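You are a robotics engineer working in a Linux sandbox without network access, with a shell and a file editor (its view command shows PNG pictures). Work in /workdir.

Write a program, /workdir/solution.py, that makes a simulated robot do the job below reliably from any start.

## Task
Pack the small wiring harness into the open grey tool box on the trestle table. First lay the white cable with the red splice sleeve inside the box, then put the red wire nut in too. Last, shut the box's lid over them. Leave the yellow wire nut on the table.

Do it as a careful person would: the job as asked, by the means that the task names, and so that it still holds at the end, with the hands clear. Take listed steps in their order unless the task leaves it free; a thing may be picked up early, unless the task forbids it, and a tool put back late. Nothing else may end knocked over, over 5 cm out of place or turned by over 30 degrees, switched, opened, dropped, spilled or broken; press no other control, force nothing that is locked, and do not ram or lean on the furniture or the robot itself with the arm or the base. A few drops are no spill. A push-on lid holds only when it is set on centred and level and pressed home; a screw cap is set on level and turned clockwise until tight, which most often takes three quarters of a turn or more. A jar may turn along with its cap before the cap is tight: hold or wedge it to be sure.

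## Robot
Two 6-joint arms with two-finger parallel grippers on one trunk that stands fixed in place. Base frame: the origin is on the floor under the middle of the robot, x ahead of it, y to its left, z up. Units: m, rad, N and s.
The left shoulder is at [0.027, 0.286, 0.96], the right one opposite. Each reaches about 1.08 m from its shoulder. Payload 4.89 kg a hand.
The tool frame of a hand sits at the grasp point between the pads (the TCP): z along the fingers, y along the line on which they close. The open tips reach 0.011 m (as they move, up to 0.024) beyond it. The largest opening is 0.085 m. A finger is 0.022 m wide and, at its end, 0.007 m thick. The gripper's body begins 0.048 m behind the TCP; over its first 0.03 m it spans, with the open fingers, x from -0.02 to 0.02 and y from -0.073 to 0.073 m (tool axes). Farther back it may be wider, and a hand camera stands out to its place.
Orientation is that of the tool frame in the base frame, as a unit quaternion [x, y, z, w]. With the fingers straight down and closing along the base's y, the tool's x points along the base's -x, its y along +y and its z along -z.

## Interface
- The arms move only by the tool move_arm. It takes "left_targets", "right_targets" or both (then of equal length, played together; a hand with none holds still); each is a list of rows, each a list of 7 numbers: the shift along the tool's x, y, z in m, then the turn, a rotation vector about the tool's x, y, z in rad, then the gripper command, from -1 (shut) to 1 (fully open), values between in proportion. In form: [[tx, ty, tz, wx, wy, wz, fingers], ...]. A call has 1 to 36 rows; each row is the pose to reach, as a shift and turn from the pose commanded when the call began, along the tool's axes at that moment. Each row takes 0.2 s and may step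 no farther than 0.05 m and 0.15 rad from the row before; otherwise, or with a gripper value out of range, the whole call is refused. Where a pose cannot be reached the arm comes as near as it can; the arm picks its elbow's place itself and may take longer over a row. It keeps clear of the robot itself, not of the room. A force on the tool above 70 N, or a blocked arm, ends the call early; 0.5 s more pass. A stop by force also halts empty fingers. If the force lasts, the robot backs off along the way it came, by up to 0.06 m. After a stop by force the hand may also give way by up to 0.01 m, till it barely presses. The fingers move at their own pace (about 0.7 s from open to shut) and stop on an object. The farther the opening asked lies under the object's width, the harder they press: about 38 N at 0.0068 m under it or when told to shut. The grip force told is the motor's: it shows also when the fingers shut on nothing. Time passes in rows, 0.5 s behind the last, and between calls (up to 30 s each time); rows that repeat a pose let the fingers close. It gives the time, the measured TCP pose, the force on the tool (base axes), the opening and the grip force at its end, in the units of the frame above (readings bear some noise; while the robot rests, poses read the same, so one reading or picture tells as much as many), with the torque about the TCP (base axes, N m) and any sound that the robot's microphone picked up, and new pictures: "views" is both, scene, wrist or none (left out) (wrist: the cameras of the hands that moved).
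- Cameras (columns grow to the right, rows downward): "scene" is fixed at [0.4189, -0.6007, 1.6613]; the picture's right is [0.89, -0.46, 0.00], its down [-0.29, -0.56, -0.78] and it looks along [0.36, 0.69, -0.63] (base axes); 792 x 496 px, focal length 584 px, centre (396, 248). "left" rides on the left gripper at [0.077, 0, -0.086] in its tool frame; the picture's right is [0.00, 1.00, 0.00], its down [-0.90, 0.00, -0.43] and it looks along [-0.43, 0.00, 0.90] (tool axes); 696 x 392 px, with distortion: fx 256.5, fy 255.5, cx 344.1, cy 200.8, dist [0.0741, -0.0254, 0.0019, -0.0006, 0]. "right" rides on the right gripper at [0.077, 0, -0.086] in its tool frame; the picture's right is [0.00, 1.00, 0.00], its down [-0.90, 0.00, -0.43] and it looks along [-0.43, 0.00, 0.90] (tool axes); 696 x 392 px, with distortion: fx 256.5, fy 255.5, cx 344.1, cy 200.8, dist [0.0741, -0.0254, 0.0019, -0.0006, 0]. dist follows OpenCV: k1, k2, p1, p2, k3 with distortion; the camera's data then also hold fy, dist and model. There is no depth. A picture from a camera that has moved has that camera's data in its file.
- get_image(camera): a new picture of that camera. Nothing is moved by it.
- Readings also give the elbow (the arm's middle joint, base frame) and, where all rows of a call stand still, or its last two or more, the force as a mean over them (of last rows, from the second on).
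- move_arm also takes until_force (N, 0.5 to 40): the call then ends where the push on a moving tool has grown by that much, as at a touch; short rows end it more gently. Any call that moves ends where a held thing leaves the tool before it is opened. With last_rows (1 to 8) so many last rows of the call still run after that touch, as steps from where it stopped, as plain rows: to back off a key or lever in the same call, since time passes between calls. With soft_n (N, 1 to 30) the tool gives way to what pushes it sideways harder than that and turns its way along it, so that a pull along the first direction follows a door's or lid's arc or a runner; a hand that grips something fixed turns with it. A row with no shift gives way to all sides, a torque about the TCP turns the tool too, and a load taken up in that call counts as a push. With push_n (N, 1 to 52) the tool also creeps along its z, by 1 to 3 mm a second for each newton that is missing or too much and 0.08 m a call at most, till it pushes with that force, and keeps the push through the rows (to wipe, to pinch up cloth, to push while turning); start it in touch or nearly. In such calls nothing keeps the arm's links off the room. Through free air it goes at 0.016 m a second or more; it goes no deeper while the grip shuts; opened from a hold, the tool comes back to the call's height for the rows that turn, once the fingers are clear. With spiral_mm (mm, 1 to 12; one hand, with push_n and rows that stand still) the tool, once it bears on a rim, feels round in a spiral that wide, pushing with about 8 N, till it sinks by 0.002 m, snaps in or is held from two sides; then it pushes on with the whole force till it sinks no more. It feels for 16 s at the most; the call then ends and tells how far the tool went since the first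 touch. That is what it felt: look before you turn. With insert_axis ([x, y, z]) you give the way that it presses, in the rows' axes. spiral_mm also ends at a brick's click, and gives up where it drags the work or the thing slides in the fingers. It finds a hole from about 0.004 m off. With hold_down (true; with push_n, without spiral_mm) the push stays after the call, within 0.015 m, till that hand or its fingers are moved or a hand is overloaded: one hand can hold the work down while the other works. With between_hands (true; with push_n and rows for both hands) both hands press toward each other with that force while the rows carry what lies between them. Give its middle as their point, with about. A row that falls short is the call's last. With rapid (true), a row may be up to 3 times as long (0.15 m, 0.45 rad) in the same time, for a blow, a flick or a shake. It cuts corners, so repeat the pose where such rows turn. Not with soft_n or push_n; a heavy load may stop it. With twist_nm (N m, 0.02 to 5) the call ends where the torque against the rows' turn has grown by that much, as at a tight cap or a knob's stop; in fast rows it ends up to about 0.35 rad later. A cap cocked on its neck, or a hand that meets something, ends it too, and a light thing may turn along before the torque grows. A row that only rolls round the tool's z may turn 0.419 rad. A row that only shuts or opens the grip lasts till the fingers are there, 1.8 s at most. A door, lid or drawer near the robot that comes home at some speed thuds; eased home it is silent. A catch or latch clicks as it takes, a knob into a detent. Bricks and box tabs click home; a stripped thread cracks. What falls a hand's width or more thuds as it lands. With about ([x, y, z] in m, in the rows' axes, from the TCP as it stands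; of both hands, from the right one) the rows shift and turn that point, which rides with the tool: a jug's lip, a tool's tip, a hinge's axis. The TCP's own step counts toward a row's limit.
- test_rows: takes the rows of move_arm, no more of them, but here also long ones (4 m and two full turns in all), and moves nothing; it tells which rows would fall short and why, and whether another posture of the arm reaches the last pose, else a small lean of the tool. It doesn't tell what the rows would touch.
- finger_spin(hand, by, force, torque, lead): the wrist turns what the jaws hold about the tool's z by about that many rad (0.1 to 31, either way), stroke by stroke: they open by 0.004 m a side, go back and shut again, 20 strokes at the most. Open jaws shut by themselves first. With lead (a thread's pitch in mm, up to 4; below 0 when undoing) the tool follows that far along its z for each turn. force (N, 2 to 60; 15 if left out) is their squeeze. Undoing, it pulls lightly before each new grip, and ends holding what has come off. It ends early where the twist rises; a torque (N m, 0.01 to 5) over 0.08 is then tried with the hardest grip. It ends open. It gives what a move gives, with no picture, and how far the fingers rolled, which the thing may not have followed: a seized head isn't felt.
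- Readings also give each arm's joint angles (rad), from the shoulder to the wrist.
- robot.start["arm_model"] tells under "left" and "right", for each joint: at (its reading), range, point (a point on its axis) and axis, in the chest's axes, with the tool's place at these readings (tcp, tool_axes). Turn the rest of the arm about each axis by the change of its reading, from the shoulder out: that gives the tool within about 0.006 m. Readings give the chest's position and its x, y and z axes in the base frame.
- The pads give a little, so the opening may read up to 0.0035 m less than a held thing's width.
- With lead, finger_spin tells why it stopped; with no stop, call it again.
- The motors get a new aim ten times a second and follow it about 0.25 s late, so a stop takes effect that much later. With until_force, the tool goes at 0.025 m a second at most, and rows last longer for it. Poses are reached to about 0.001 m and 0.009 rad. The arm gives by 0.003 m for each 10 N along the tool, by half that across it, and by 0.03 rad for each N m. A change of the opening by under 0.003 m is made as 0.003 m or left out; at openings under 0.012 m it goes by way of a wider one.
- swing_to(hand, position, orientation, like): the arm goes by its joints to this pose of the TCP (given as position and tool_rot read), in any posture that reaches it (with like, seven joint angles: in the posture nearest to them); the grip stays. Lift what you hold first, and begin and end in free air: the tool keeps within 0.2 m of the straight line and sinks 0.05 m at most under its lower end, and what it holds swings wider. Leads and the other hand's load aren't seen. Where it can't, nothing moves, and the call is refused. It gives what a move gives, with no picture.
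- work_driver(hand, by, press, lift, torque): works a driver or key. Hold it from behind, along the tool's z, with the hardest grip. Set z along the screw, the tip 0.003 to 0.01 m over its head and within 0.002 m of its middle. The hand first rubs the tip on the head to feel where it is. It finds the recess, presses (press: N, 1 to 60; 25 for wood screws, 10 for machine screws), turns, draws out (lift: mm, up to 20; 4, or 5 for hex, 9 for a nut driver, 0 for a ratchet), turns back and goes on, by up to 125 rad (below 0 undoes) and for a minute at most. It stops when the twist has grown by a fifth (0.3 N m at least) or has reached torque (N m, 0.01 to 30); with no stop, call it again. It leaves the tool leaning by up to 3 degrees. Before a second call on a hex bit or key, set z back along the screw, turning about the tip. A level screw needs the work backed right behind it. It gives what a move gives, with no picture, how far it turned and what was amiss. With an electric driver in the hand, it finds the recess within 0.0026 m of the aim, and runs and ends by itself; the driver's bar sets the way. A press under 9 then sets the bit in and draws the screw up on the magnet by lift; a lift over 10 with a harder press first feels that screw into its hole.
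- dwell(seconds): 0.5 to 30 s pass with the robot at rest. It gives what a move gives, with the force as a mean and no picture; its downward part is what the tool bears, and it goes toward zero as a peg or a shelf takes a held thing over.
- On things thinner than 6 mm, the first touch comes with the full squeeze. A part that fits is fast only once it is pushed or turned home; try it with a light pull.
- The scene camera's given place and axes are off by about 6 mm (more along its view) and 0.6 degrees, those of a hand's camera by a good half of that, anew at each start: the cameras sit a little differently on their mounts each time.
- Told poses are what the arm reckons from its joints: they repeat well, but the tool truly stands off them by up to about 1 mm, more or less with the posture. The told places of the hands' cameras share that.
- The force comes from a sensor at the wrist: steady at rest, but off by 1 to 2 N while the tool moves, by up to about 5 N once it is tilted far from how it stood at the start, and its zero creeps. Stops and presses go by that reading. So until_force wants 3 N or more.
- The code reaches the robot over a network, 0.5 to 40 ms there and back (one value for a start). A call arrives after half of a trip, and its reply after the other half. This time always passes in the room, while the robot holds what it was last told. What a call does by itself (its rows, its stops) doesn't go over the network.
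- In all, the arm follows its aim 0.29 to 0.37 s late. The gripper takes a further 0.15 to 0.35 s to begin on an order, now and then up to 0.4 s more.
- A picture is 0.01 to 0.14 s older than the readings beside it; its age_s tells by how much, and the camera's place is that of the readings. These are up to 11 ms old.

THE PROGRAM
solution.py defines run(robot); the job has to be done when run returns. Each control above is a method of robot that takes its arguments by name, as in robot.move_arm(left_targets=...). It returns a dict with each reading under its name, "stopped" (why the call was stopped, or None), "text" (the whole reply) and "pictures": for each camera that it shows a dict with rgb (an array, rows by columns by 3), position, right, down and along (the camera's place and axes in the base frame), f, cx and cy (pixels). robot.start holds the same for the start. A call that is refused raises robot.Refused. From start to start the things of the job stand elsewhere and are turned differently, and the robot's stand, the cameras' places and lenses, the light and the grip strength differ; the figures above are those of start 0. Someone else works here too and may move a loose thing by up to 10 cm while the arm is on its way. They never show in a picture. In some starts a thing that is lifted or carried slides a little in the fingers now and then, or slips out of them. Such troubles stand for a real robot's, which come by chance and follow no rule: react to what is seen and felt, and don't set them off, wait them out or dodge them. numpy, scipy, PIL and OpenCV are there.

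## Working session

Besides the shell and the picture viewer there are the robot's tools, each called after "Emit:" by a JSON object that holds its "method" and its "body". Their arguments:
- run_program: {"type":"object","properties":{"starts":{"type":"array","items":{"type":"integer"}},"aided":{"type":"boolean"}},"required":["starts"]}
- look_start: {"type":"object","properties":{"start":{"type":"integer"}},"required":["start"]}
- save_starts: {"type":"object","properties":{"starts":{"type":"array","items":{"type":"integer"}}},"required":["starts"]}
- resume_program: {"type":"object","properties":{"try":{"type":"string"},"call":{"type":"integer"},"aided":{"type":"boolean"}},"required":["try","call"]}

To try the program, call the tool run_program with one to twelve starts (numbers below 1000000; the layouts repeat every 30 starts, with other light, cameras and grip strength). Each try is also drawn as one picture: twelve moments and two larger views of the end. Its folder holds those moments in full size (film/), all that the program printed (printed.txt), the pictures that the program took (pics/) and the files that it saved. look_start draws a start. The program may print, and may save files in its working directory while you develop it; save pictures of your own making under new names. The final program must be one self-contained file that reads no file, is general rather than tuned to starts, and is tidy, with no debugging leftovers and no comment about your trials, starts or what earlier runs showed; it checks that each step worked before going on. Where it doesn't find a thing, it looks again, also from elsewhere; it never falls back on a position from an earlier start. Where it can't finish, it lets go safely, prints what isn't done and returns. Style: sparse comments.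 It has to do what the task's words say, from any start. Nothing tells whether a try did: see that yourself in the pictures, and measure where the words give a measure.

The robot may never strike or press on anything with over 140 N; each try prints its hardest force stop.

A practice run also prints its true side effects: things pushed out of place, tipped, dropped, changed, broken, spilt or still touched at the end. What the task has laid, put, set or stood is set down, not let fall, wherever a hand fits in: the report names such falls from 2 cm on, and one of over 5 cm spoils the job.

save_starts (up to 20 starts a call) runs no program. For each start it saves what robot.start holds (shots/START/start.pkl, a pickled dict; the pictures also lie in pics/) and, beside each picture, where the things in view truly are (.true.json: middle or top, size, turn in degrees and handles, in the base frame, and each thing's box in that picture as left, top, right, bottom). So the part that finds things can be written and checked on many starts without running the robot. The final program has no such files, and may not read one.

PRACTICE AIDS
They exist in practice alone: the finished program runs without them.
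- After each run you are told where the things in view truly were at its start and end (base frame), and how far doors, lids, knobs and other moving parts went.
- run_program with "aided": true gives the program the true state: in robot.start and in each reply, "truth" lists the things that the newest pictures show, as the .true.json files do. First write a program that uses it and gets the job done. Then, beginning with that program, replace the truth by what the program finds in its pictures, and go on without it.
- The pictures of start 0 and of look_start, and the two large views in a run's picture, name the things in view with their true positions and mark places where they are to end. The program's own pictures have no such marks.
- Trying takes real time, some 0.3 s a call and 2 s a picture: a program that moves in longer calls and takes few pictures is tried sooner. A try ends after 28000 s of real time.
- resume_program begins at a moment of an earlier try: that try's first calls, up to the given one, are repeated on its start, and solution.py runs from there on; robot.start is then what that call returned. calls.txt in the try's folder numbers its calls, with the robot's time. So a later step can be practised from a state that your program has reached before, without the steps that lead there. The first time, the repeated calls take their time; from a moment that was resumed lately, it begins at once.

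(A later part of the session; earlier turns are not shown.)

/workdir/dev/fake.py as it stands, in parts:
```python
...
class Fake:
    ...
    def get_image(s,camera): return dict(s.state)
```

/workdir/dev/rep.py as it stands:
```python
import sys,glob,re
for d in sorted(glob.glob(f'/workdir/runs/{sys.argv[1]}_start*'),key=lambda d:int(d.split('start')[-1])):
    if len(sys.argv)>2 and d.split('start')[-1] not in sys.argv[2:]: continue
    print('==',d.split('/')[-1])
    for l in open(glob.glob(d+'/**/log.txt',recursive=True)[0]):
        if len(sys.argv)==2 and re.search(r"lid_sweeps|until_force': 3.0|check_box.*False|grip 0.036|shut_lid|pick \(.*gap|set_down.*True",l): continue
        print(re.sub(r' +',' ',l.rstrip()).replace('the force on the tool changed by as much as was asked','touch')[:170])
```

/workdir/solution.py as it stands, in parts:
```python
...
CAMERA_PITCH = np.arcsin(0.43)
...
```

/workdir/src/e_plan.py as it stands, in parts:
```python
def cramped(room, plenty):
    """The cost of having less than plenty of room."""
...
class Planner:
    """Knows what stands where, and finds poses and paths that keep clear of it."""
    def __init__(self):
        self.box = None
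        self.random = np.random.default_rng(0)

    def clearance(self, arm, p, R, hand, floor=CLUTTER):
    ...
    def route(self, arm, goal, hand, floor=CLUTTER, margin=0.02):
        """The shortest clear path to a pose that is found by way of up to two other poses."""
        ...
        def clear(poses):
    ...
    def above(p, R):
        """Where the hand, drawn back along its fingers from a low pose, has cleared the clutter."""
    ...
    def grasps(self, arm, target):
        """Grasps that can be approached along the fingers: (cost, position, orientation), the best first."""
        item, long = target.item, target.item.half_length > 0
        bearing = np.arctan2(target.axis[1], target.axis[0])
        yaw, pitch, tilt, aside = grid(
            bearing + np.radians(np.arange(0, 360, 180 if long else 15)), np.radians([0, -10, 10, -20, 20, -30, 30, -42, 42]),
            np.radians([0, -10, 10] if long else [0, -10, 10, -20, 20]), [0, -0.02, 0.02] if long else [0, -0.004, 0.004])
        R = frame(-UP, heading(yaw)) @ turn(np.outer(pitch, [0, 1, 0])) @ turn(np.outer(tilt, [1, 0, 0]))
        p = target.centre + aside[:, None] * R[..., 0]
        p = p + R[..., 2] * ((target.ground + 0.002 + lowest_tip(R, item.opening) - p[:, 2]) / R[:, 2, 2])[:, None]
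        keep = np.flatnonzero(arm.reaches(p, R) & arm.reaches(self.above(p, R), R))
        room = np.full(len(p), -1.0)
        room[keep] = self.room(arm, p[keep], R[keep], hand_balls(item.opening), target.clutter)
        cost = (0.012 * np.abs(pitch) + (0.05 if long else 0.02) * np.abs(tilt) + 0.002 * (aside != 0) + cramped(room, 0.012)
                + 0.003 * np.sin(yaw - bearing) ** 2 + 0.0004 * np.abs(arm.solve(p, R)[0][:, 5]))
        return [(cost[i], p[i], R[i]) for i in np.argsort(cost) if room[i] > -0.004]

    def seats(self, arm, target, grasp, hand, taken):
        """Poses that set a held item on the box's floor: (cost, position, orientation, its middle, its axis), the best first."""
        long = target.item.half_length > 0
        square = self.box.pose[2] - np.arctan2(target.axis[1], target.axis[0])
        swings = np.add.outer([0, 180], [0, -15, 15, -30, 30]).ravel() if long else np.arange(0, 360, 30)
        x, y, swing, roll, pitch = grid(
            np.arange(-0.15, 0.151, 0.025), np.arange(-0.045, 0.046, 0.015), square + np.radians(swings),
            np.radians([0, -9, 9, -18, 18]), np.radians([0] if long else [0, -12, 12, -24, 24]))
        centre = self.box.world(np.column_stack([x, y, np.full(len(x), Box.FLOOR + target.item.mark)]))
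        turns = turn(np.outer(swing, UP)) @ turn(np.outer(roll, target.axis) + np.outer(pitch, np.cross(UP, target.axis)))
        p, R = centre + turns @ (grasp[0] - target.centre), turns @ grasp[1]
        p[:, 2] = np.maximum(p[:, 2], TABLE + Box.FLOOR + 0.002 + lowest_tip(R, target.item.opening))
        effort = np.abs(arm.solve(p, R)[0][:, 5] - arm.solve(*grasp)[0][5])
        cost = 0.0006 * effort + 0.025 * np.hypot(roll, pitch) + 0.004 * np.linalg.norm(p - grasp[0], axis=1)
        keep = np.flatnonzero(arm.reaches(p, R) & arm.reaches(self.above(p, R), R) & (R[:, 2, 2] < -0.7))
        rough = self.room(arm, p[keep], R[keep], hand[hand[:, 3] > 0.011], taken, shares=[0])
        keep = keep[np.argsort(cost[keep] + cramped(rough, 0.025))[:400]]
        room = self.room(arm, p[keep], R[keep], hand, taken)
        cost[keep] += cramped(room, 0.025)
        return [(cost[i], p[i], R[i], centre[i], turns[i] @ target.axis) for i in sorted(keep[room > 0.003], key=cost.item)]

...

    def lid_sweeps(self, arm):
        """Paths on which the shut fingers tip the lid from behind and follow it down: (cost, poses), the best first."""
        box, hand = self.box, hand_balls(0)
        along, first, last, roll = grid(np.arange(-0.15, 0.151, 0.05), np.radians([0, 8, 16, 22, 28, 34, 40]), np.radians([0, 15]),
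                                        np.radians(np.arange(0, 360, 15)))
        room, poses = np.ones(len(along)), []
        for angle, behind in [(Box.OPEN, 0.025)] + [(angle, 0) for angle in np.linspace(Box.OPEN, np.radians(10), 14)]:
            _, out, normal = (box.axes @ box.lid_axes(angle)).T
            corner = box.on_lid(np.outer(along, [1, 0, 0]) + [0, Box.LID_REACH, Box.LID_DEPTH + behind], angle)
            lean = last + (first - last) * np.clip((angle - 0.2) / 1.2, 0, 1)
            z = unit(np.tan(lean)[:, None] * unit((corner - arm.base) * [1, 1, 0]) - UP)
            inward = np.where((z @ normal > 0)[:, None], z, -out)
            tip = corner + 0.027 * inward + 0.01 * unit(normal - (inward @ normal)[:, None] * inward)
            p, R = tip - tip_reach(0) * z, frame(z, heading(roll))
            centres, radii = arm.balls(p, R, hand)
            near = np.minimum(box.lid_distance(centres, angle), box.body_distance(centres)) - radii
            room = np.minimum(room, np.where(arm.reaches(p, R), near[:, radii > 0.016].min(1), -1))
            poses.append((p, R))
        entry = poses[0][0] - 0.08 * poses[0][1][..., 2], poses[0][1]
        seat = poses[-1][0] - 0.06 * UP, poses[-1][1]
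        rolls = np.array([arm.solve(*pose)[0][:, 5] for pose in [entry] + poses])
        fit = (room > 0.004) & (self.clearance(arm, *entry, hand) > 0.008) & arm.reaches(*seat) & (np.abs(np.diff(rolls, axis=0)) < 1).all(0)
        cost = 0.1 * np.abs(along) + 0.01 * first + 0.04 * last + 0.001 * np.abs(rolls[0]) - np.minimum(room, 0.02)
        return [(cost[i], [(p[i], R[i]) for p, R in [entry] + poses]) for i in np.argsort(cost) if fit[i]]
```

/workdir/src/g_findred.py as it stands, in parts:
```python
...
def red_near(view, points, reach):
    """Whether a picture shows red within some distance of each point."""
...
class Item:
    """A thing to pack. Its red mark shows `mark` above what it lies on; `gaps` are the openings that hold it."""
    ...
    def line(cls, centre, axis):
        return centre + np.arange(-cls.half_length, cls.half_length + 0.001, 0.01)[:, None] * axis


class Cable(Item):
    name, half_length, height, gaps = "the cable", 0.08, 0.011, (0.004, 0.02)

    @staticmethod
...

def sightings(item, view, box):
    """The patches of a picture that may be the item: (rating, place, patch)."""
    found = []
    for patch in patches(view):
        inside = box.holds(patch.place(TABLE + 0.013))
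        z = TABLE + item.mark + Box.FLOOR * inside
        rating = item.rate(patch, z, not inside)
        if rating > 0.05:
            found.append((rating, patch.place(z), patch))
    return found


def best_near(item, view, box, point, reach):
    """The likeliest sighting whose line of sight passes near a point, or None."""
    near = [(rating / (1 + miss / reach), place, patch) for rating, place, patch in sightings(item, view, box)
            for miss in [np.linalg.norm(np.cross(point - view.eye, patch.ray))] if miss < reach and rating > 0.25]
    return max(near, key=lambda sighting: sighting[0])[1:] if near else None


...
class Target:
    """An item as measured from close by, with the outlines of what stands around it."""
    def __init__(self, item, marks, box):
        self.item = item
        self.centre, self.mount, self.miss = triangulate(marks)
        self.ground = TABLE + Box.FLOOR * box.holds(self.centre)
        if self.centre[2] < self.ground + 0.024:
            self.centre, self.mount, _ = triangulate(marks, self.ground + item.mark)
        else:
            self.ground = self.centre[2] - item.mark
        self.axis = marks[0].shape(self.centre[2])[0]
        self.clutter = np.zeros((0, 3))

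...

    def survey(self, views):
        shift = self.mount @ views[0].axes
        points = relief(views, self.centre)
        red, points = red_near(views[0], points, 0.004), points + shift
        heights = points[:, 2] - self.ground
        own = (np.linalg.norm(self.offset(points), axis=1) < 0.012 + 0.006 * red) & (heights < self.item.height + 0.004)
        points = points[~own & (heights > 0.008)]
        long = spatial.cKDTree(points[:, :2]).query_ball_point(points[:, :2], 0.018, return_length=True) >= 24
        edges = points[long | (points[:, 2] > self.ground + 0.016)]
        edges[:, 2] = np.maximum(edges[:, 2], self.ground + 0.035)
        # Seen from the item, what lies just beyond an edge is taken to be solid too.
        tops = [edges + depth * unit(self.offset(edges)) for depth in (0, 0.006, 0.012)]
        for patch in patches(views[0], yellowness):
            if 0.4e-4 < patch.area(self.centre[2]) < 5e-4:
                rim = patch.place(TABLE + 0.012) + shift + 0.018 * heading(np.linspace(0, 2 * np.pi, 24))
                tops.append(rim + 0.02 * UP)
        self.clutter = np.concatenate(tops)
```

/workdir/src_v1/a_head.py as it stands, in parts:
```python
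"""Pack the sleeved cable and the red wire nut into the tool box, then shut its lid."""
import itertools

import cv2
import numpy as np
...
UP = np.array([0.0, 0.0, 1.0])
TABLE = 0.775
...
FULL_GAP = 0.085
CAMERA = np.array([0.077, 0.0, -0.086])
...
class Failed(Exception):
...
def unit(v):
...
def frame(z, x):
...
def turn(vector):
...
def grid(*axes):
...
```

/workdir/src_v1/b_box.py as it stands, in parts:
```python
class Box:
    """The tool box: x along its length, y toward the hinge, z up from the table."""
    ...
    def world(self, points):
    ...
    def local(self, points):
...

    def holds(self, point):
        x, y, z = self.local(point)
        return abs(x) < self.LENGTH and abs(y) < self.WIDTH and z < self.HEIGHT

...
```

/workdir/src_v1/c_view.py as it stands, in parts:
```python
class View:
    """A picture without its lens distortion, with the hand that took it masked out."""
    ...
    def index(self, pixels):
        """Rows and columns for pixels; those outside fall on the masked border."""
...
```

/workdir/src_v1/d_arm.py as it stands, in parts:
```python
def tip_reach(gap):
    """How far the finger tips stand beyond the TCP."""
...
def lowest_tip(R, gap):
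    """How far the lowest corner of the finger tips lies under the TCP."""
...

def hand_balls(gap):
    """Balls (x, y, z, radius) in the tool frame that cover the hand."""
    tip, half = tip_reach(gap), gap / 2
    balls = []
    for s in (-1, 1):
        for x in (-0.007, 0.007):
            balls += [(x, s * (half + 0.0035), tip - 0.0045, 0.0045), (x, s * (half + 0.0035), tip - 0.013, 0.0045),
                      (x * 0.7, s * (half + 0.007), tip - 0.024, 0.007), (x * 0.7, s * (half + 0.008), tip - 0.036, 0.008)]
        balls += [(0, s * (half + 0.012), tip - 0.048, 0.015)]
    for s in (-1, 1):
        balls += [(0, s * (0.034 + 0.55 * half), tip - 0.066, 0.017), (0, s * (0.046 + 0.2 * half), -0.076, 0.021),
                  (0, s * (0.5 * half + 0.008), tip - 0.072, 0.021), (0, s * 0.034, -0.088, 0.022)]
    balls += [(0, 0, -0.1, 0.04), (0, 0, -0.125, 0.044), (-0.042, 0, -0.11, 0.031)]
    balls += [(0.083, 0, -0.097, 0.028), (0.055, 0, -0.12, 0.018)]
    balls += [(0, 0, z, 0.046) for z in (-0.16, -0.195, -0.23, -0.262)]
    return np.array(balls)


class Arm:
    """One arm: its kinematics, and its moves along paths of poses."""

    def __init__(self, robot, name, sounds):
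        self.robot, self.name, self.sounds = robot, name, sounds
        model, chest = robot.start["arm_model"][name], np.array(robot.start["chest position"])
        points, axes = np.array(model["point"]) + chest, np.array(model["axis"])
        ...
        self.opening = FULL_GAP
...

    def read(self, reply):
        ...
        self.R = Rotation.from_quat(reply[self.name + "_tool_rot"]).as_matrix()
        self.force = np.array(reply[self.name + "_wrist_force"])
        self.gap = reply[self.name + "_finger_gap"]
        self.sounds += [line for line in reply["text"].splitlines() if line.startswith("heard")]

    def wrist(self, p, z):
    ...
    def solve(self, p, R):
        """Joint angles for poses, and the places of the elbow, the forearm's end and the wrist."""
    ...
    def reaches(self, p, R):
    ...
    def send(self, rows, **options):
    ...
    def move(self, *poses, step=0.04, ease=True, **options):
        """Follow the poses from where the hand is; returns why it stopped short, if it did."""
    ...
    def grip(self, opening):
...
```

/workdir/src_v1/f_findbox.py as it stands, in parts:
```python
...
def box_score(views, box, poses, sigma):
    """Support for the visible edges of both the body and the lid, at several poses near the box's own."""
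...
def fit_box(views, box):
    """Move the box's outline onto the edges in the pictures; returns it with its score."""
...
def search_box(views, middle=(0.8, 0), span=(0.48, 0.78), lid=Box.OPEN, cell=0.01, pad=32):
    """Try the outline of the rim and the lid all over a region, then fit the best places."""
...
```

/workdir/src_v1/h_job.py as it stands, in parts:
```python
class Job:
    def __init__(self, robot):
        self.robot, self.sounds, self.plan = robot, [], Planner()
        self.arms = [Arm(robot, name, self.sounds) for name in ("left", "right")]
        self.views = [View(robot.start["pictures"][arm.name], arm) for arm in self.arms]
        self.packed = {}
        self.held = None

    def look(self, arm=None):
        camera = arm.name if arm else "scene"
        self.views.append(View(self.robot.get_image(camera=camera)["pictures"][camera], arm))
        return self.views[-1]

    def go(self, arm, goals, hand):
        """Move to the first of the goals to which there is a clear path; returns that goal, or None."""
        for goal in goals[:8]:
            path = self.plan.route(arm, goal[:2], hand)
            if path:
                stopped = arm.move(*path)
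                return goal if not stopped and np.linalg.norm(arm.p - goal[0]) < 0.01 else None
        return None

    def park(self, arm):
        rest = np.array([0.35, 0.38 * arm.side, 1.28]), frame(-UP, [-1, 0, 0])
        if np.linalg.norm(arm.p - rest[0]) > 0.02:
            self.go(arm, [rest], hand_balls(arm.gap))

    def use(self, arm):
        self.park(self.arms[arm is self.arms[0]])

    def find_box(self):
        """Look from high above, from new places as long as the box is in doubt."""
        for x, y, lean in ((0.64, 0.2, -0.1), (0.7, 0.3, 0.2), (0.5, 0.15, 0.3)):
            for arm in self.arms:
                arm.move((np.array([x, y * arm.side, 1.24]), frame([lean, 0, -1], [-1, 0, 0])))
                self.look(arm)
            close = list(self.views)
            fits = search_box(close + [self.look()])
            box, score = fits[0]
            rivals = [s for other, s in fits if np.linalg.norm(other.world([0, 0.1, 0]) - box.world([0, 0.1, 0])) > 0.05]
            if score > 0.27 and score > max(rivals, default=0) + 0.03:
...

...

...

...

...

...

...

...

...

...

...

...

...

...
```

```bash
cd /workdir && python3 - <<'E'
def sub(f,a,b):
    s=open(f).read(); assert s.count(a)==1,(f,a,s.count(a)); open(f,'w').write(s.replace(a,b))
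f='src/d_arm.py'
sub(f,'''    def __init__(self, robot, name, sounds):
        self.robot, self.name, self.sounds = robot, name, sounds''','''    def __init__(self, robot, name):
        self.robot, self.name = robot, name''')
sub(f,'''        self.force = np.array(reply[self.name + "_wrist_force"])
''','')
sub(f,'''        self.sounds += [line for line in reply["text"].splitlines() if line.startswith("heard")]
''','')
sub(f,'''def hand_balls(gap):''','''def finger_tips(p, R, gap):
    middle = p + tip_reach(gap) * R[..., 2]
    return np.stack([middle + s * gap / 2 * R[..., 1] for s in (-1, 1)], -2)


def hand_balls(gap):''')
f='src/e_plan.py'
sub(f,'''        self.box = None
''','''        self.box = None
        self.tried = []  # where the finger tips were at earlier grasps
''')
sub(f,'''        return [(cost[i], p[i], R[i]) for i in np.argsort(cost) if room[i] > -0.004]
''','''        for tip in self.tried:
            cost += 0.005 * np.exp(-((finger_tips(p, R, item.opening) - tip) ** 2).sum(-1) / 0.008 ** 2).sum(-1)
        return [(cost[i], p[i], R[i]) for i in np.argsort(cost) if room[i] > -0.004]
''')
s=open(f).read(); i=s.index('    def seats('); j=s.index('    def lid_sweeps(')
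s=s[:i]+'''    def seats(self, arm, target, grasp, hand, site):
        """Poses that set a held item down on one of a site's spots, the cheapest first."""
        item, (spots, tops) = target.item, site
        square = self.box.pose[2] - np.arctan2(target.axis[1], target.axis[0])
        swings = np.add.outer([0, 180], [0, -15, 15, -30, 30]).ravel() if item.half_length else np.arange(0, 360, 30)
        spot, swing, roll, pitch = grid(
            np.arange(len(spots)), square + np.radians(swings), np.radians([0, -9, 9, -18, 18]),
            np.radians([0] if item.half_length else [0, -12, 12, -24, 24]))
        centre = spots[spot] + item.mark * UP
        turns = turn(np.outer(swing, UP)) @ turn(np.outer(roll, target.axis) + np.outer(pitch, np.cross(UP, target.axis)))
        # The jaws square the item to themselves, so it is upright when they close along a level line.
        closing = grasp[1][:, 1]
        level = turn(np.cross(closing, unit(closing * [1, 1, 0])))
        p, R = centre + turns @ level @ (grasp[0] - target.centre), turns @ level @ grasp[1]
        p[:, 2] = np.maximum(p[:, 2], spots[spot, 2] + 0.002 + lowest_tip(R, item.opening))
        effort = np.abs(arm.solve(p, R)[0][:, 5] - arm.solve(*grasp)[0][5])
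        cost = 0.0006 * effort + 0.025 * np.hypot(roll, pitch) + 0.004 * np.linalg.norm(p - grasp[0], axis=1)
        keep = np.flatnonzero(arm.reaches(p, R) & arm.reaches(self.above(p, R), R) & (R[:, 2, 2] < -0.7))
        rough = self.room(arm, p[keep], R[keep], hand[hand[:, 3] > 0.011], tops, shares=[0])
        keep = keep[np.argsort(cost[keep] + cramped(rough, 0.025))[:400]]
        room = self.room(arm, p[keep], R[keep], hand, tops)
        cost[keep] += cramped(room, 0.025)
        return [Seat(cost[i], p[i], R[i], centre[i], turns[i] @ target.axis) for i in sorted(keep[room > 0.003], key=cost.item)]

    def handling(self, arm, target, site):
        """The grasp that is best together with its seat, or None."""
        item, best, leans = target.item, None, []
        line = item.line(target.centre, target.axis)
        for cost, p, R in self.grasps(arm, target):
            if len(leans) >= (9 if item.half_length else 4) or best and best.cost < cost + 0.003:
                break
            if all(np.linalg.norm(R[2] - lean) > 0.1 for lean in leans):
                leans.append(R[2])
                load = np.column_stack([(line - p) @ R, np.full(len(line), 0.012)])
                hand = np.vstack([hand_balls(item.opening), load])
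                seats = self.seats(arm, target, (p, R), hand, site)
                if seats and (not best or cost + seats[0].cost < best.cost):
                    best = Hold(cost + seats[0].cost, arm, (p, R), hand)
        return best

'''+s[j:]
s='''Seat = namedtuple("Seat", "cost p R centre axis")
Hold = namedtuple("Hold", "cost arm grasp hand")


'''+s
open(f,'w').write(s)
sub('src/a_head.py','import itertools\n','import itertools\nfrom collections import namedtuple\n')
sub('src/b_box.py','''    def holds(self, point):''','''    def floor(self):
        x, y = grid(np.arange(-0.15, 0.151, 0.025), np.arange(-0.045, 0.046, 0.015))
        return self.world(np.column_stack([x, y, np.full(len(x), self.FLOOR)]))

    def holds(self, point):''')
f='src/g_findred.py'
sub(f,'''    """The patches of a picture that may be the item: (rating, place, patch)."""
''','''    """The patches of a picture that may be the item."""
''')
sub(f,'found.append((rating, patch.place(z), patch))','found.append(Sighting(rating, patch.place(z), patch))')
sub(f,'''def sightings(item''','''Sighting = namedtuple("Sighting", "rating place patch")


def sightings(item''')
sub(f,'''    near = [(rating / (1 + miss / reach), place, patch) for rating, place, patch in sightings(item, view, box)
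            for miss in [np.linalg.norm(np.cross(point - view.eye, patch.ray))] if miss < reach and rating > 0.25]
    return max(near, key=lambda sighting: sighting[0])[1:] if near else None
''','''    def miss(sighting):
        return np.linalg.norm(np.cross(point - view.eye, sighting.patch.ray)) / reach

    near = [sighting for sighting in sightings(item, view, box) if sighting.rating > 0.2 and miss(sighting) < 1]
    return max(near, key=lambda sighting: sighting.rating / (1 + miss(sighting)), default=None)
''')
sub(f,'''    def survey(self, views):''','''    def shows_in(self, view):
        """Whether the item's red is still where it was measured."""
        top = np.r_[self.centre[:2], self.ground + self.item.height - 0.005]
        along = np.array([-0.15, 0.15]) * self.item.half_length
        return red_near(view, top + np.outer(along, self.axis), 0.006).all()

    def survey(self, views):''')
open('src/h_job.py','w').write('''class Job:
    def __init__(self, robot):
        self.robot, self.plan = robot, Planner()
        self.arms = [Arm(robot, name) for name in ("left", "right")]
        self.scene_error = np.zeros(3)
        self.seen = {Cable: [], Nut: []}  # picture by picture, the rated places where an item may be
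        self.packed = np.zeros((0, 3))  # points over what lies in the box
        self.vacated = self.held = None

    def look(self, arm=None):
        camera = arm.name if arm else "scene"
        view = View(self.robot.get_image(camera=camera)["pictures"][camera], arm)
        if not arm:
            view.eye -= self.scene_error
        if self.plan.box:
            self.note(view)
        return view

    def note(self, view):
        for item, seen in self.seen.items():
            seen.append([(rating, place) for rating, place, _ in sightings(item, view, self.plan.box)
                         if min(np.linalg.norm((place - arm.base)[:2]) for arm in self.arms) < 1.12])

    def go(self, arm, goals, hand):
        """Move to the first of the poses to which there is a clear path; returns its number, or None."""
        for number, goal in enumerate(goals[:8]):
            path = self.plan.route(arm, goal, hand)
            if path:
                stopped = arm.move(*path)
                return None if stopped or np.linalg.norm(arm.p - goal[0]) > 0.01 else goal
        return None

    def park(self, arm):
        rest = np.array([0.35, 0.38 * arm.side, 1.28]), frame(-UP, [-1, 0, 0])
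        if np.linalg.norm(arm.p - rest[0]) > 0.02:
            self.go(arm, [rest], hand_balls(arm.gap))

    def use(self, arm):
        self.park(self.arms[arm is self.arms[0]])

    def nearest_arms(self, place):
        return self.arms if place[1] > -0.15 else self.arms[::-1]

    def find_box(self):
        """Look from high above, from new places as long as the box is in doubt."""
        close = [View(self.robot.start["pictures"][arm.name], arm) for arm in self.arms]
        for x, y, lean in ((0.64, 0.2, -0.1), (0.7, 0.3, 0.2), (0.5, 0.15, 0.3)):
            for arm in self.arms:
                arm.move((np.array([x, y * arm.side, 1.24]), frame([lean, 0, -1], [-1, 0, 0])))
                close.append(self.look(arm))
            scene = self.look()
            fits = search_box(close + [scene])
            box, score = fits[0]
            rivals = [s for other, s in fits if box.apart(other) > 0.07]
            if score > 0.27 and score > max(rivals, default=0) + 0.03:
                self.plan.box = fit_box(close, box)[0]
                self.scene_error = np.clip(fit_box([scene], box)[0].origin - self.plan.box.origin, -0.025, 0.025)
                scene.eye -= self.scene_error
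                for view in close + [scene]:
                    self.note(view)
                return
        raise Failed("the tool box was not found")

    def box_moved(self, arm):
        """Look whether the box still stands where it did, and follow it if not."""
        views, known = [self.look(arm), self.look()], self.plan.box
        nearby = known.pose + 0.002 * np.column_stack(grid(range(-2, 3), range(-2, 3), (-5, 0, 5)))
        stays = box_score(views, known, nearby, 1.0).max()
        for box, score in search_box(views, known.origin[:2], (0.14, 0.14)):
            if score > max(stays + 0.06, 0.27) and 0.015 < box.apart(known) < 0.25:
                self.packed = box.world(known.local(self.packed))
                self.plan.box = box
                return True
        return False

    def look_at(self, place, used):
        """Bring a hand's camera over a place, away from the eyes used before; returns the arm and its viewpoints."""
        hand = hand_balls(FULL_GAP)
        for arm in self.nearest_arms(place):
            viewpoints = self.plan.viewpoints(arm, place, hand)
            fresh = [(p, R) for p, R in viewpoints if all(np.linalg.norm((p + R @ CAMERA - eye)[:2]) > 0.04 for eye in used)]
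            if fresh:
                self.use(arm)
                arm.opening = FULL_GAP
                if self.go(arm, fresh, hand):
                    used.append(arm.p + arm.R @ CAMERA)
                    return arm, viewpoints
        return None, []

    def measure(self, item, arm, viewpoints, first, disturbed):
        """Measure a sighting from several sides; returns the target if it proves to be the item."""
        p, R, views = arm.p, arm.R, [first.patch.view]
        for shift in ([0.04, 0, 0], [0, 0.04, 0], [-0.04, 0, 0], [0, -0.04, 0]):
            arm.move((p + shift, R))
            views.append(self.look(arm))
        # Seen with the hand turned about, the error of the camera's mount changes sides and cancels.
        turned = sorted(viewpoints[:600], key=lambda pose: round(max(pose[1][:, 1] @ R[:, 1], -0.4), 1))
        extra = [self.look(arm)] if self.go(arm, turned, hand_balls(FULL_GAP)) else []
        seen = list(filter(None, (best_near(item, view, self.plan.box, first.place, 0.025) for view in views + extra)))
        if len(seen) < 4:
            return None
        target = Target(item, [sighting.patch for sighting in seen], self.plan.box)
        rating = np.mean([sighting.rating for sighting in seen])
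        # Something red above the table is part of another thing, unless the item may have landed there.
        plausible = rating > 0.3 if target.ground < TABLE + 0.01 else disturbed and rating > 0.85
        if not plausible or target.miss > 0.004:
            return None
        target.survey(views)
        return target

    def likely_places(self, item):
        """Places where the item seemed to be, weighted by how many pictures agree and how new they are."""
        seen = self.seen[item]
        for age, found in enumerate(reversed(seen)):
            for rating, place in found:
                support = sum(max([r for r, other in view if np.linalg.norm(other - place) < 0.035], default=0) for view in seen)
                yield rating * np.sqrt(support) * 0.95 ** age, place

    def locate(self, item, hint):
        """Examine the likeliest places first, then the rest of the table and the box."""
        sweep = [np.array([x, y, TABLE]) for x in (0.45, 0.7, 0.95) for y in (-0.4, -0.1, 0.15, 0.4)]
        sweep += list(self.plan.box.world([[-0.1, 0, 0], [0.1, 0, 0]]))
        visited, eyes = [], []
        for _ in range(32):
            last = visited[-1] if visited else self.arms[0].p
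            places = [(0.1 - 0.03 * np.linalg.norm(place - last), place) for place in sweep] + list(self.likely_places(item))
            places += [] if hint is None else [(9, hint)]
            visits = [sum(np.linalg.norm((place - old)[:2]) < 0.035 for old in visited) for _, place in places]
            visited.append(places[np.argmax([weight * 0.02 ** count for (weight, _), count in zip(places, visits)])][1])
            arm, viewpoints = self.look_at(visited[-1], eyes)
            first = arm and best_near(item, self.look(arm), self.plan.box, visited[-1], 0.045)
            target = first and self.measure(item, arm, viewpoints, first, hint is not None)
            if target:
                return target
        raise Failed(item.name + " was not found")

    def site(self, relay):
        """The spots to set an item down on, and points over what lies around them."""
        return self.vacated if relay else (self.plan.box.floor(), self.packed)

    def choose_hold(self, target, relay):
        holds = []
        for arm in self.nearest_arms(target.centre):
            if all(hold.cost > 0.025 for hold in holds):
                holds += filter(None, [self.plan.handling(arm, target, self.site(relay))])
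        return min(holds, key=lambda hold: hold.cost, default=None)

    @staticmethod
    def lower(arm, p, R, force=6.0):
        """Approach a low pose with a guard on the force, the last centimetre slowly; returns why it stopped short."""
        slow = p + 0.012 * unit(arm.p - p)
        return (arm.move((slow, R), step=0.02, ease=False, until_force=force)
                or arm.move((p, R), step=0.0015, ease=False, until_force=4.0))

    def pick(self, target, hold):
        """Grasp and lift the item; returns whether it is in the hand."""
        item, arm, (p, R) = target.item, hold.arm, hold.grasp
        top = self.plan.above(p, R)
        self.use(arm)
        arm.opening = item.opening
        self.plan.tried += list(finger_tips(p, R, item.opening))
        if not self.go(arm, [(top, R)], hand_balls(arm.gap)):
            return False
        if (not arm.move((p - 0.055 * R[:, 2], R), step=0.02, ease=False, until_force=6.0) and target.shows_in(self.look(arm))
                and not self.lower(arm, p, R) and target.shows_in(self.look(arm))):
            arm.grip(0)
            if item.fits(arm.gap):
                self.held = hold
            else:
                arm.grip(item.opening)
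        while arm.move((top, R), step=0.02) and self.held and not item.fits(arm.gap):
            self.held = None
        return bool(self.held)

    def set_down(self, arm, item, seat):
        """Lower the held item until it bears on something, and let go if that is at the seat's level."""
        top = arm.p
        for force in (6.0, 12.0):
            self.lower(arm, seat.p + 0.002 * seat.R[:, 2], seat.R, force)
            if arm.p[2] < seat.p[2] + 0.012 or not item.fits(arm.gap):
                self.held = None
                arm.grip(item.opening)
                break
        arm.move((top, seat.R), step=0.02)

    def place(self, target, hold, relay):
        """Carry the item to a seat and set it down; returns the seat, or None if the item slipped on the way."""
        item, arm = target.item, hold.arm
        for attempt in range(5):
            seats = self.plan.seats(arm, target, hold.grasp, hold.hand, self.site(relay))[attempt:]
            tops = [(self.plan.above(seat.p, seat.R), seat.R) for seat in seats]
            top = self.go(arm, tops, hold.hand)
            if not item.fits(arm.gap):
                self.held = None
                return None
            if not self.box_moved(arm) and top:
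                seat = next(seat for seat, other in zip(seats, tops) if other is top)
                self.set_down(arm, item, seat)
                if not self.held:
                    return seat
        raise Failed(item.name + " could not be set down")

    def pack(self, item):
        hint, box = None, self.plan.box
        for _ in range(10):
            target = self.locate(item, hint)
            hint, axis = target.centre, target.axis
            if self.plan.box.holds(hint) and target.ground < TABLE + 0.02:
                break
            # Where no hand can do it all, one hand brings the item to where the last one lay.
            hold = self.choose_hold(target, False)
            relay = bool(self.vacated and not hold)
            hold = hold or relay and self.choose_hold(target, True)
            self.seen[item].clear()
            if hold and self.pick(target, hold):
                seat = self.place(target, hold, relay)
                hint = seat.centre if seat else np.r_[hold.arm.p[:2], TABLE]
                self.seen[item].clear()
                seen = seat and best_near(item, self.look(hold.arm), self.plan.box, hint, 0.04)
                if seen and self.plan.box.holds(seen.place):
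                    hint, axis = seen.place, seat.axis
                    self.vacated = np.array([[*target.centre[:2], target.ground]]), target.clutter
                    break
        else:
            raise Failed(item.name + " could not be picked up")
        self.packed = np.vstack([self.packed, item.line(hint, axis) + 0.015 * UP])

    @staticmethod
    def lid_height(arm):
        """Feel for the lid under the finger tips; returns how far it stands above shut, or None."""
        shut = TABLE + Box.HINGE[2] + Box.LID_DEPTH + lowest_tip(arm.R, 0)
        if not arm.shift((shut - 0.012 - arm.p[2]) * UP, step=0.0015, ease=False, until_force=3.0):
            return None
        return arm.p[2] - shut

    def latch(self, arm):
        """Press the lid onto its catch, harder each time, until it stays down."""
        height = self.lid_height(arm)
        for force in (15.0, 28.0, 40.0, 52.0):
            if height is None:
                break
            arm.send(np.zeros((8, 6)), push_n=force)
            arm.shift(0.02 * UP)
            height = self.lid_height(arm)
            if height is not None and height < 0.003:
                return True
        return False

    def reach_behind_lid(self):
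        """Bring the shut fingers of one hand behind the lid; returns the arm and the poses of its sweep."""
        sweeps = [(cost, poses, arm) for arm in self.arms for cost, poses in self.plan.lid_sweeps(arm)[:4]]
        for _, poses, arm in sorted(sweeps, key=lambda sweep: sweep[0]):
            self.use(arm)
            arm.opening = 0
            if self.go(arm, poses[:1], hand_balls(0)):
                return arm, poses[1:]
        raise Failed("the lid is out of reach")

    def shut_lid(self):
        for _ in range(4):
            arm, poses = self.reach_behind_lid()
            if self.box_moved(arm):
                continue
            shut = (not arm.move(poses[0], step=0.02, until_force=6.0)
                    and not arm.move(*poses[1:], step=0.03, ease=False, until_force=20.0) and self.latch(arm))
            arm.shift(-0.07 * arm.R[:, 2])
            if shut:
                return
            self.park(arm)
        raise Failed("the lid could not be shut")

    def finish(self):
        """Put back whatever is still held, and draw the hands clear."""
        if self.held:
            arm, (p, R) = self.held.arm, self.held.grasp
            top = self.plan.above(p, R), R
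            if self.go(arm, [top], self.held.hand):
                self.lower(arm, p, R)
                arm.grip(Item.opening)
                arm.move(top, step=0.02)
        for arm in self.arms:
            self.park(arm)


def run(robot):
    job = Job(robot)
    steps = [("find the tool box", job.find_box), ("lay the cable in the box", lambda: job.pack(Cable)),
             ("put the red wire nut in", lambda: job.pack(Nut)), ("shut the lid", job.shut_lid)]
    try:
        while steps:
            steps[0][1]()
            steps.pop(0)
    except (Failed, robot.Refused) as error:
        print(f"Not done: {', '.join(name for name, _ in steps)} ({error})")
    job.finish()
''')
sub('src/h_job.py','''returns its number, or None."""
        for number, goal in enumerate(goals[:8]):''','''returns that pose, or None."""
        for goal in goals[:8]:''')
sub('src/h_job.py','hint, box = None, self.plan.box','hint = None')
sub('src/b_box.py','''    def holds(self, point):''','''    def apart(self, other):
        """How far a corner lies from the same corner of another box, at the most."""
        corners = np.column_stack(grid([-self.LENGTH, self.LENGTH], [-self.WIDTH, self.WIDTH], [0]))
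        return np.linalg.norm(self.world(corners) - other.world(corners), axis=1).max()

    def holds(self, point):''')
sub('src/g_findred.py','''        return centre + np.arange(-cls.half_length, cls.half_length + 0.001, 0.01)[:, None] * axis
''','''        return centre + np.arange(-cls.half_length, cls.half_length + 0.001, 0.01)[:, None] * axis

    @classmethod
    def fits(cls, gap):
        return cls.gaps[0] < gap < cls.gaps[1]
''')
sub('src/g_findred.py','''        if self.centre[2] < self.ground + 0.024:
''','''        if abs(self.centre[2] - self.ground) < 0.024:
''')
sub('src/h_job.py','plausible = rating > 0.3 if target.ground < TABLE + 0.01 else disturbed and rating > 0.85','plausible = rating > 0.3 if abs(target.ground - TABLE) < 0.01 else disturbed and rating > 0.85 and target.ground > TABLE')
E
grep -n "while arm.move" -B8 -A4 src/h_job.py
```

```text
163-            return False
164-        if (not arm.move((p - 0.055 * R[:, 2], R), step=0.02, ease=False, until_force=6.0) and target.shows_in(self.look(arm))
165-                and not self.lower(arm, p, R) and target.shows_in(self.look(arm))):
166-            arm.grip(0)
167-            if item.fits(arm.gap):
168-                self.held = hold
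169-            else:
170-                arm.grip(item.opening)
171:        while arm.move((top, R), step=0.02) and self.held and not item.fits(arm.gap):
172-            self.held = None
173-        return bool(self.held)
174-
175-    def set_down(self, arm, item, seat):
```

```bash
cd /workdir && python3 dev/rep.py 009 97 | cut -c1-220 | head -24; grep -n "stopped" runs/009_start97/log.txt | cut -c1-260 | head
```

```text
== 009_start97
[ 5.7] find_box (6.0s) [ 0.6973 -0.1474] 269.1 err [7.3 2.6] -0.9
[ 28.9] measure (1.3s) the cable [0.6857 0.3395 0.7818] yaw 125 ground 0.775 mount [ 2.1 1.6 -0.6] miss 0.5 pts 54 ERR [-0.3 0.5 1.8]
[ 28.9] handling (0.1s) left [0.6857 0.3395 0.801 ] z [ 0. 0. -1.] y [-0.82 -0.57 0. ] cost 3.2
[ 49.9] grip 0 -> 0.0 [0.6856 0.3397 0.8015] F [0.4 0.1 0.3]
[ 52.1] grip 0.036 -> 0.036 [0.6856 0.3397 0.8015] F [0.2 0.1 0.4]
[ 55.1] pick (0.2s) None
[ 57.4] measure (0.3s) the cable at [0.6857 0.3395 0.7818]: none
[ 70.7] measure (1.5s) the cable [0.6571 0.2878 0.7818] yaw 125 ground 0.775 mount [ 1.6 1.8 -0.4] miss 0.5 pts 111 ERR [ 0.1 -0.2 1.8]
[ 70.7] handling (0.2s) left [0.6737 0.2639 0.8033] z [-0.2 0.28 -0.94] y [0.82 0.57 0. ] cost 9.8
[ 87.9] grip 0 -> 0.012 [0.6737 0.2635 0.8033] F [0. 0.5 0.2]
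[ 89.4] . left {} [0.6865 0.2464 0.8614] F [-0.4 0.4 -0.5] gap 0.0 stopped in row 5 (left hand): the held thing left the tool; the commanded pose is now the []
[ 89.4] pick (0.2s) left gap 0.0
[ 91.8] measure (0.3s) the cable at [0.6865 0.2464 0.775 ]: none
[ 105.1] measure (1.2s) the cable [0.6614 0.2829 0.7819] yaw 125 ground 0.775 mount [ 2.4 1.8 -0.2] miss 0.5 pts 73 ERR [-0.6 0.9 1.9]
[ 105.1] handling (0.1s) left [0.6478 0.3026 0.8025] z [ 0.1 -0.14 -0.98] y [0.82 0.57 0. ] cost 6.3
[ 123.0] grip 0 -> 0.012 [0.6476 0.3027 0.8022] F [ 0.2 -0.1 -0.3]
[ 126.0] pick (0.2s) left gap 0.012
[ 130.4] check_box (0.9s) False [ 0.6973 -0.1474] 269.1 err [7.3 2.6] -0.9
[ 140.9] . left {'until_force': 4.0} [ 0.698 -0.1236 0.8073] F [ 0.7 -0.1 0.1] gap 0.012 stopped in row 9 (left hand): touch; the c []
[ 143.1] grip 0.036 -> 0.036 [ 0.698 -0.1236 0.8073] F [ 0.4 -0.6 -0.8]
[ 146.1] set_down (0.0s) True at [ 0.6977 -0.1235 0.8067] local [-0.024 -0. 0.0317]
[ 146.1] pack (6.6s) the cable [-0.0015 -0.0023 0.011 ]
[ 165.3] measure (1.3s) the red wire nut [0.9772 0.2326 0.7814] yaw 75 ground 0.775 mount [ 2.2 1.5 -2.3] miss 0.7 pts 2890 ERR [ 0.2 0.6 -6.6]
11:[  89.4]      . left {} [0.6865 0.2464 0.8614] F [-0.4  0.4 -0.5] gap 0.0 stopped in row 5 (left hand): the held thing left the tool; the commanded pose is now the  []
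19:[ 140.9]      . left {'until_force': 4.0} [ 0.698  -0.1236  0.8073] F [ 0.7 -0.1  0.1] gap 0.012 stopped in row 9 (left hand): the force on the tool changed by as much as was asked; the c []
33:[ 242.4]      . right {'until_force': 3.0} [ 0.6365 -0.1473  0.9854] F [ 0.7 -0.2  1.1] gap 0.0 stopped in row 25 (right hand): the force on the tool changed by as much as was asked; the []
37:[ 248.2]      . right {'until_force': 3.0} [ 0.6369 -0.1469  0.9786] F [0.  0.  0.7] gap 0.0 stopped in row 11 (right hand): the force on the tool changed by as much as was asked; the []
```

```bash
cd /workdir && grep -h find_box runs/00[789]*/log.txt | cut -c1-100; cat dev/t_box2.py
```

```text
[   5.0]  find_box (6.2s) [ 0.6913 -0.1487] 270.2 err [1.3 1.3] 0.2
[   5.8]  find_box (5.8s) [ 0.7167 -0.0667] 81.9 err [-0.3 -6.7] -0.1
[   5.1]  find_box (6.0s) [ 0.6894 -0.092 ] 269.4 err [-0.6  8. ] -0.6
[   5.5]  find_box (6.2s) [0.8953 0.0233] 189.9 err [3.3 1.3] -0.1
[   5.1]  find_box (5.8s) [ 0.8653 -0.028 ] 5.1 err [4.3 4. ] 0.1
[   5.8]  find_box (5.8s) [ 0.6627 -0.3414] 264.4 err [-4.3  0.6] 0.4
[   6.1]  find_box (5.8s) [ 0.694  -0.2813] 88.3 err [2.  2.7] 0.3
[   4.2]  find_box (5.6s) [ 0.8873 -0.042 ] 5.1 err [-1.7  5. ] 1.1
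[   5.1]  find_box (6.2s) [ 0.7446 -0.1947] 270.2 err [4.6 5.3] 0.2
[   5.7]  find_box (6.0s) [ 0.6973 -0.1474] 269.1 err [7.3 2.6] -0.9
from data import *
from multiprocessing import Pool
g=lib()
def err(B,b):
    return np.r_[(B.pose[:2]-b['centre'][:2])*1000,(np.degrees(B.pose[2])-b['yaw']+180)%360-180].round(1)
def parts(V,B):
    P,D=g['box_outline'](B.lid,0.01); W=B.world(P); D=D@B.axes.T; lid=P[:,2]>0.126; out=[]
    for m in (~lid,lid):
        e=[]
        for v in V:
            s=m&v.sees(W)&~B.hides(W,v.eye)
            if s.any(): e.append(g['edge_support'](v,W[s],D[s],1.0))
        e=np.concatenate(e) if e else np.zeros(1); out+=[round(float(e.mean()),2),len(e)]
    return out
def job(i):
    if i<40:
        d=pickle.load(open(f'shots/{i}/start.pkl','rb')); V=[mkview(g,c,p) for c,p in d['pictures'].items()]
    else: V=[mkview(g,c,p) for t,c,p in load(i)['pics'][:5]]
    b=truth(i)['tool box']; F=g['search_box'](V)
    good=[f for f in F if np.abs(err(f[0],b)/[30,30,8]).max()<=1]; riv=[f for f in F if np.abs(err(f[0],b)/[30,30,8]).max()>1]
    s=f'{i} '
    for f in good[:1]+riv[:1]: s+=f'| {err(f[0],b)} {f[1]:.2f} {parts(V,f[0])} '
    return s+('' if good and good[0][1]>riv[0][1]+0.04 else ' <<<<')
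with Pool(2) as p:
    for s in p.imap(job,list(range(40))+STARTS): print(s,flush=True)
```

```bash
cd /workdir && cat src/*.py > solution.py && cat >> solution.py <<'E'


def run(robot):
    job = Job(robot)
    for sign in (1, -1):
        for arm in job.arms:
            R = frame([0.36, 0, -1], [-sign, 0, 0]) @ turn([0, CAMERA_PITCH, 0])
            print(arm.move((np.array([0.58, 0.2 * arm.side, 1.335]) - R @ CAMERA, R)), arm.p)
            job.look(arm)
    job.look()
E
echo ok
```

```text
ok
```

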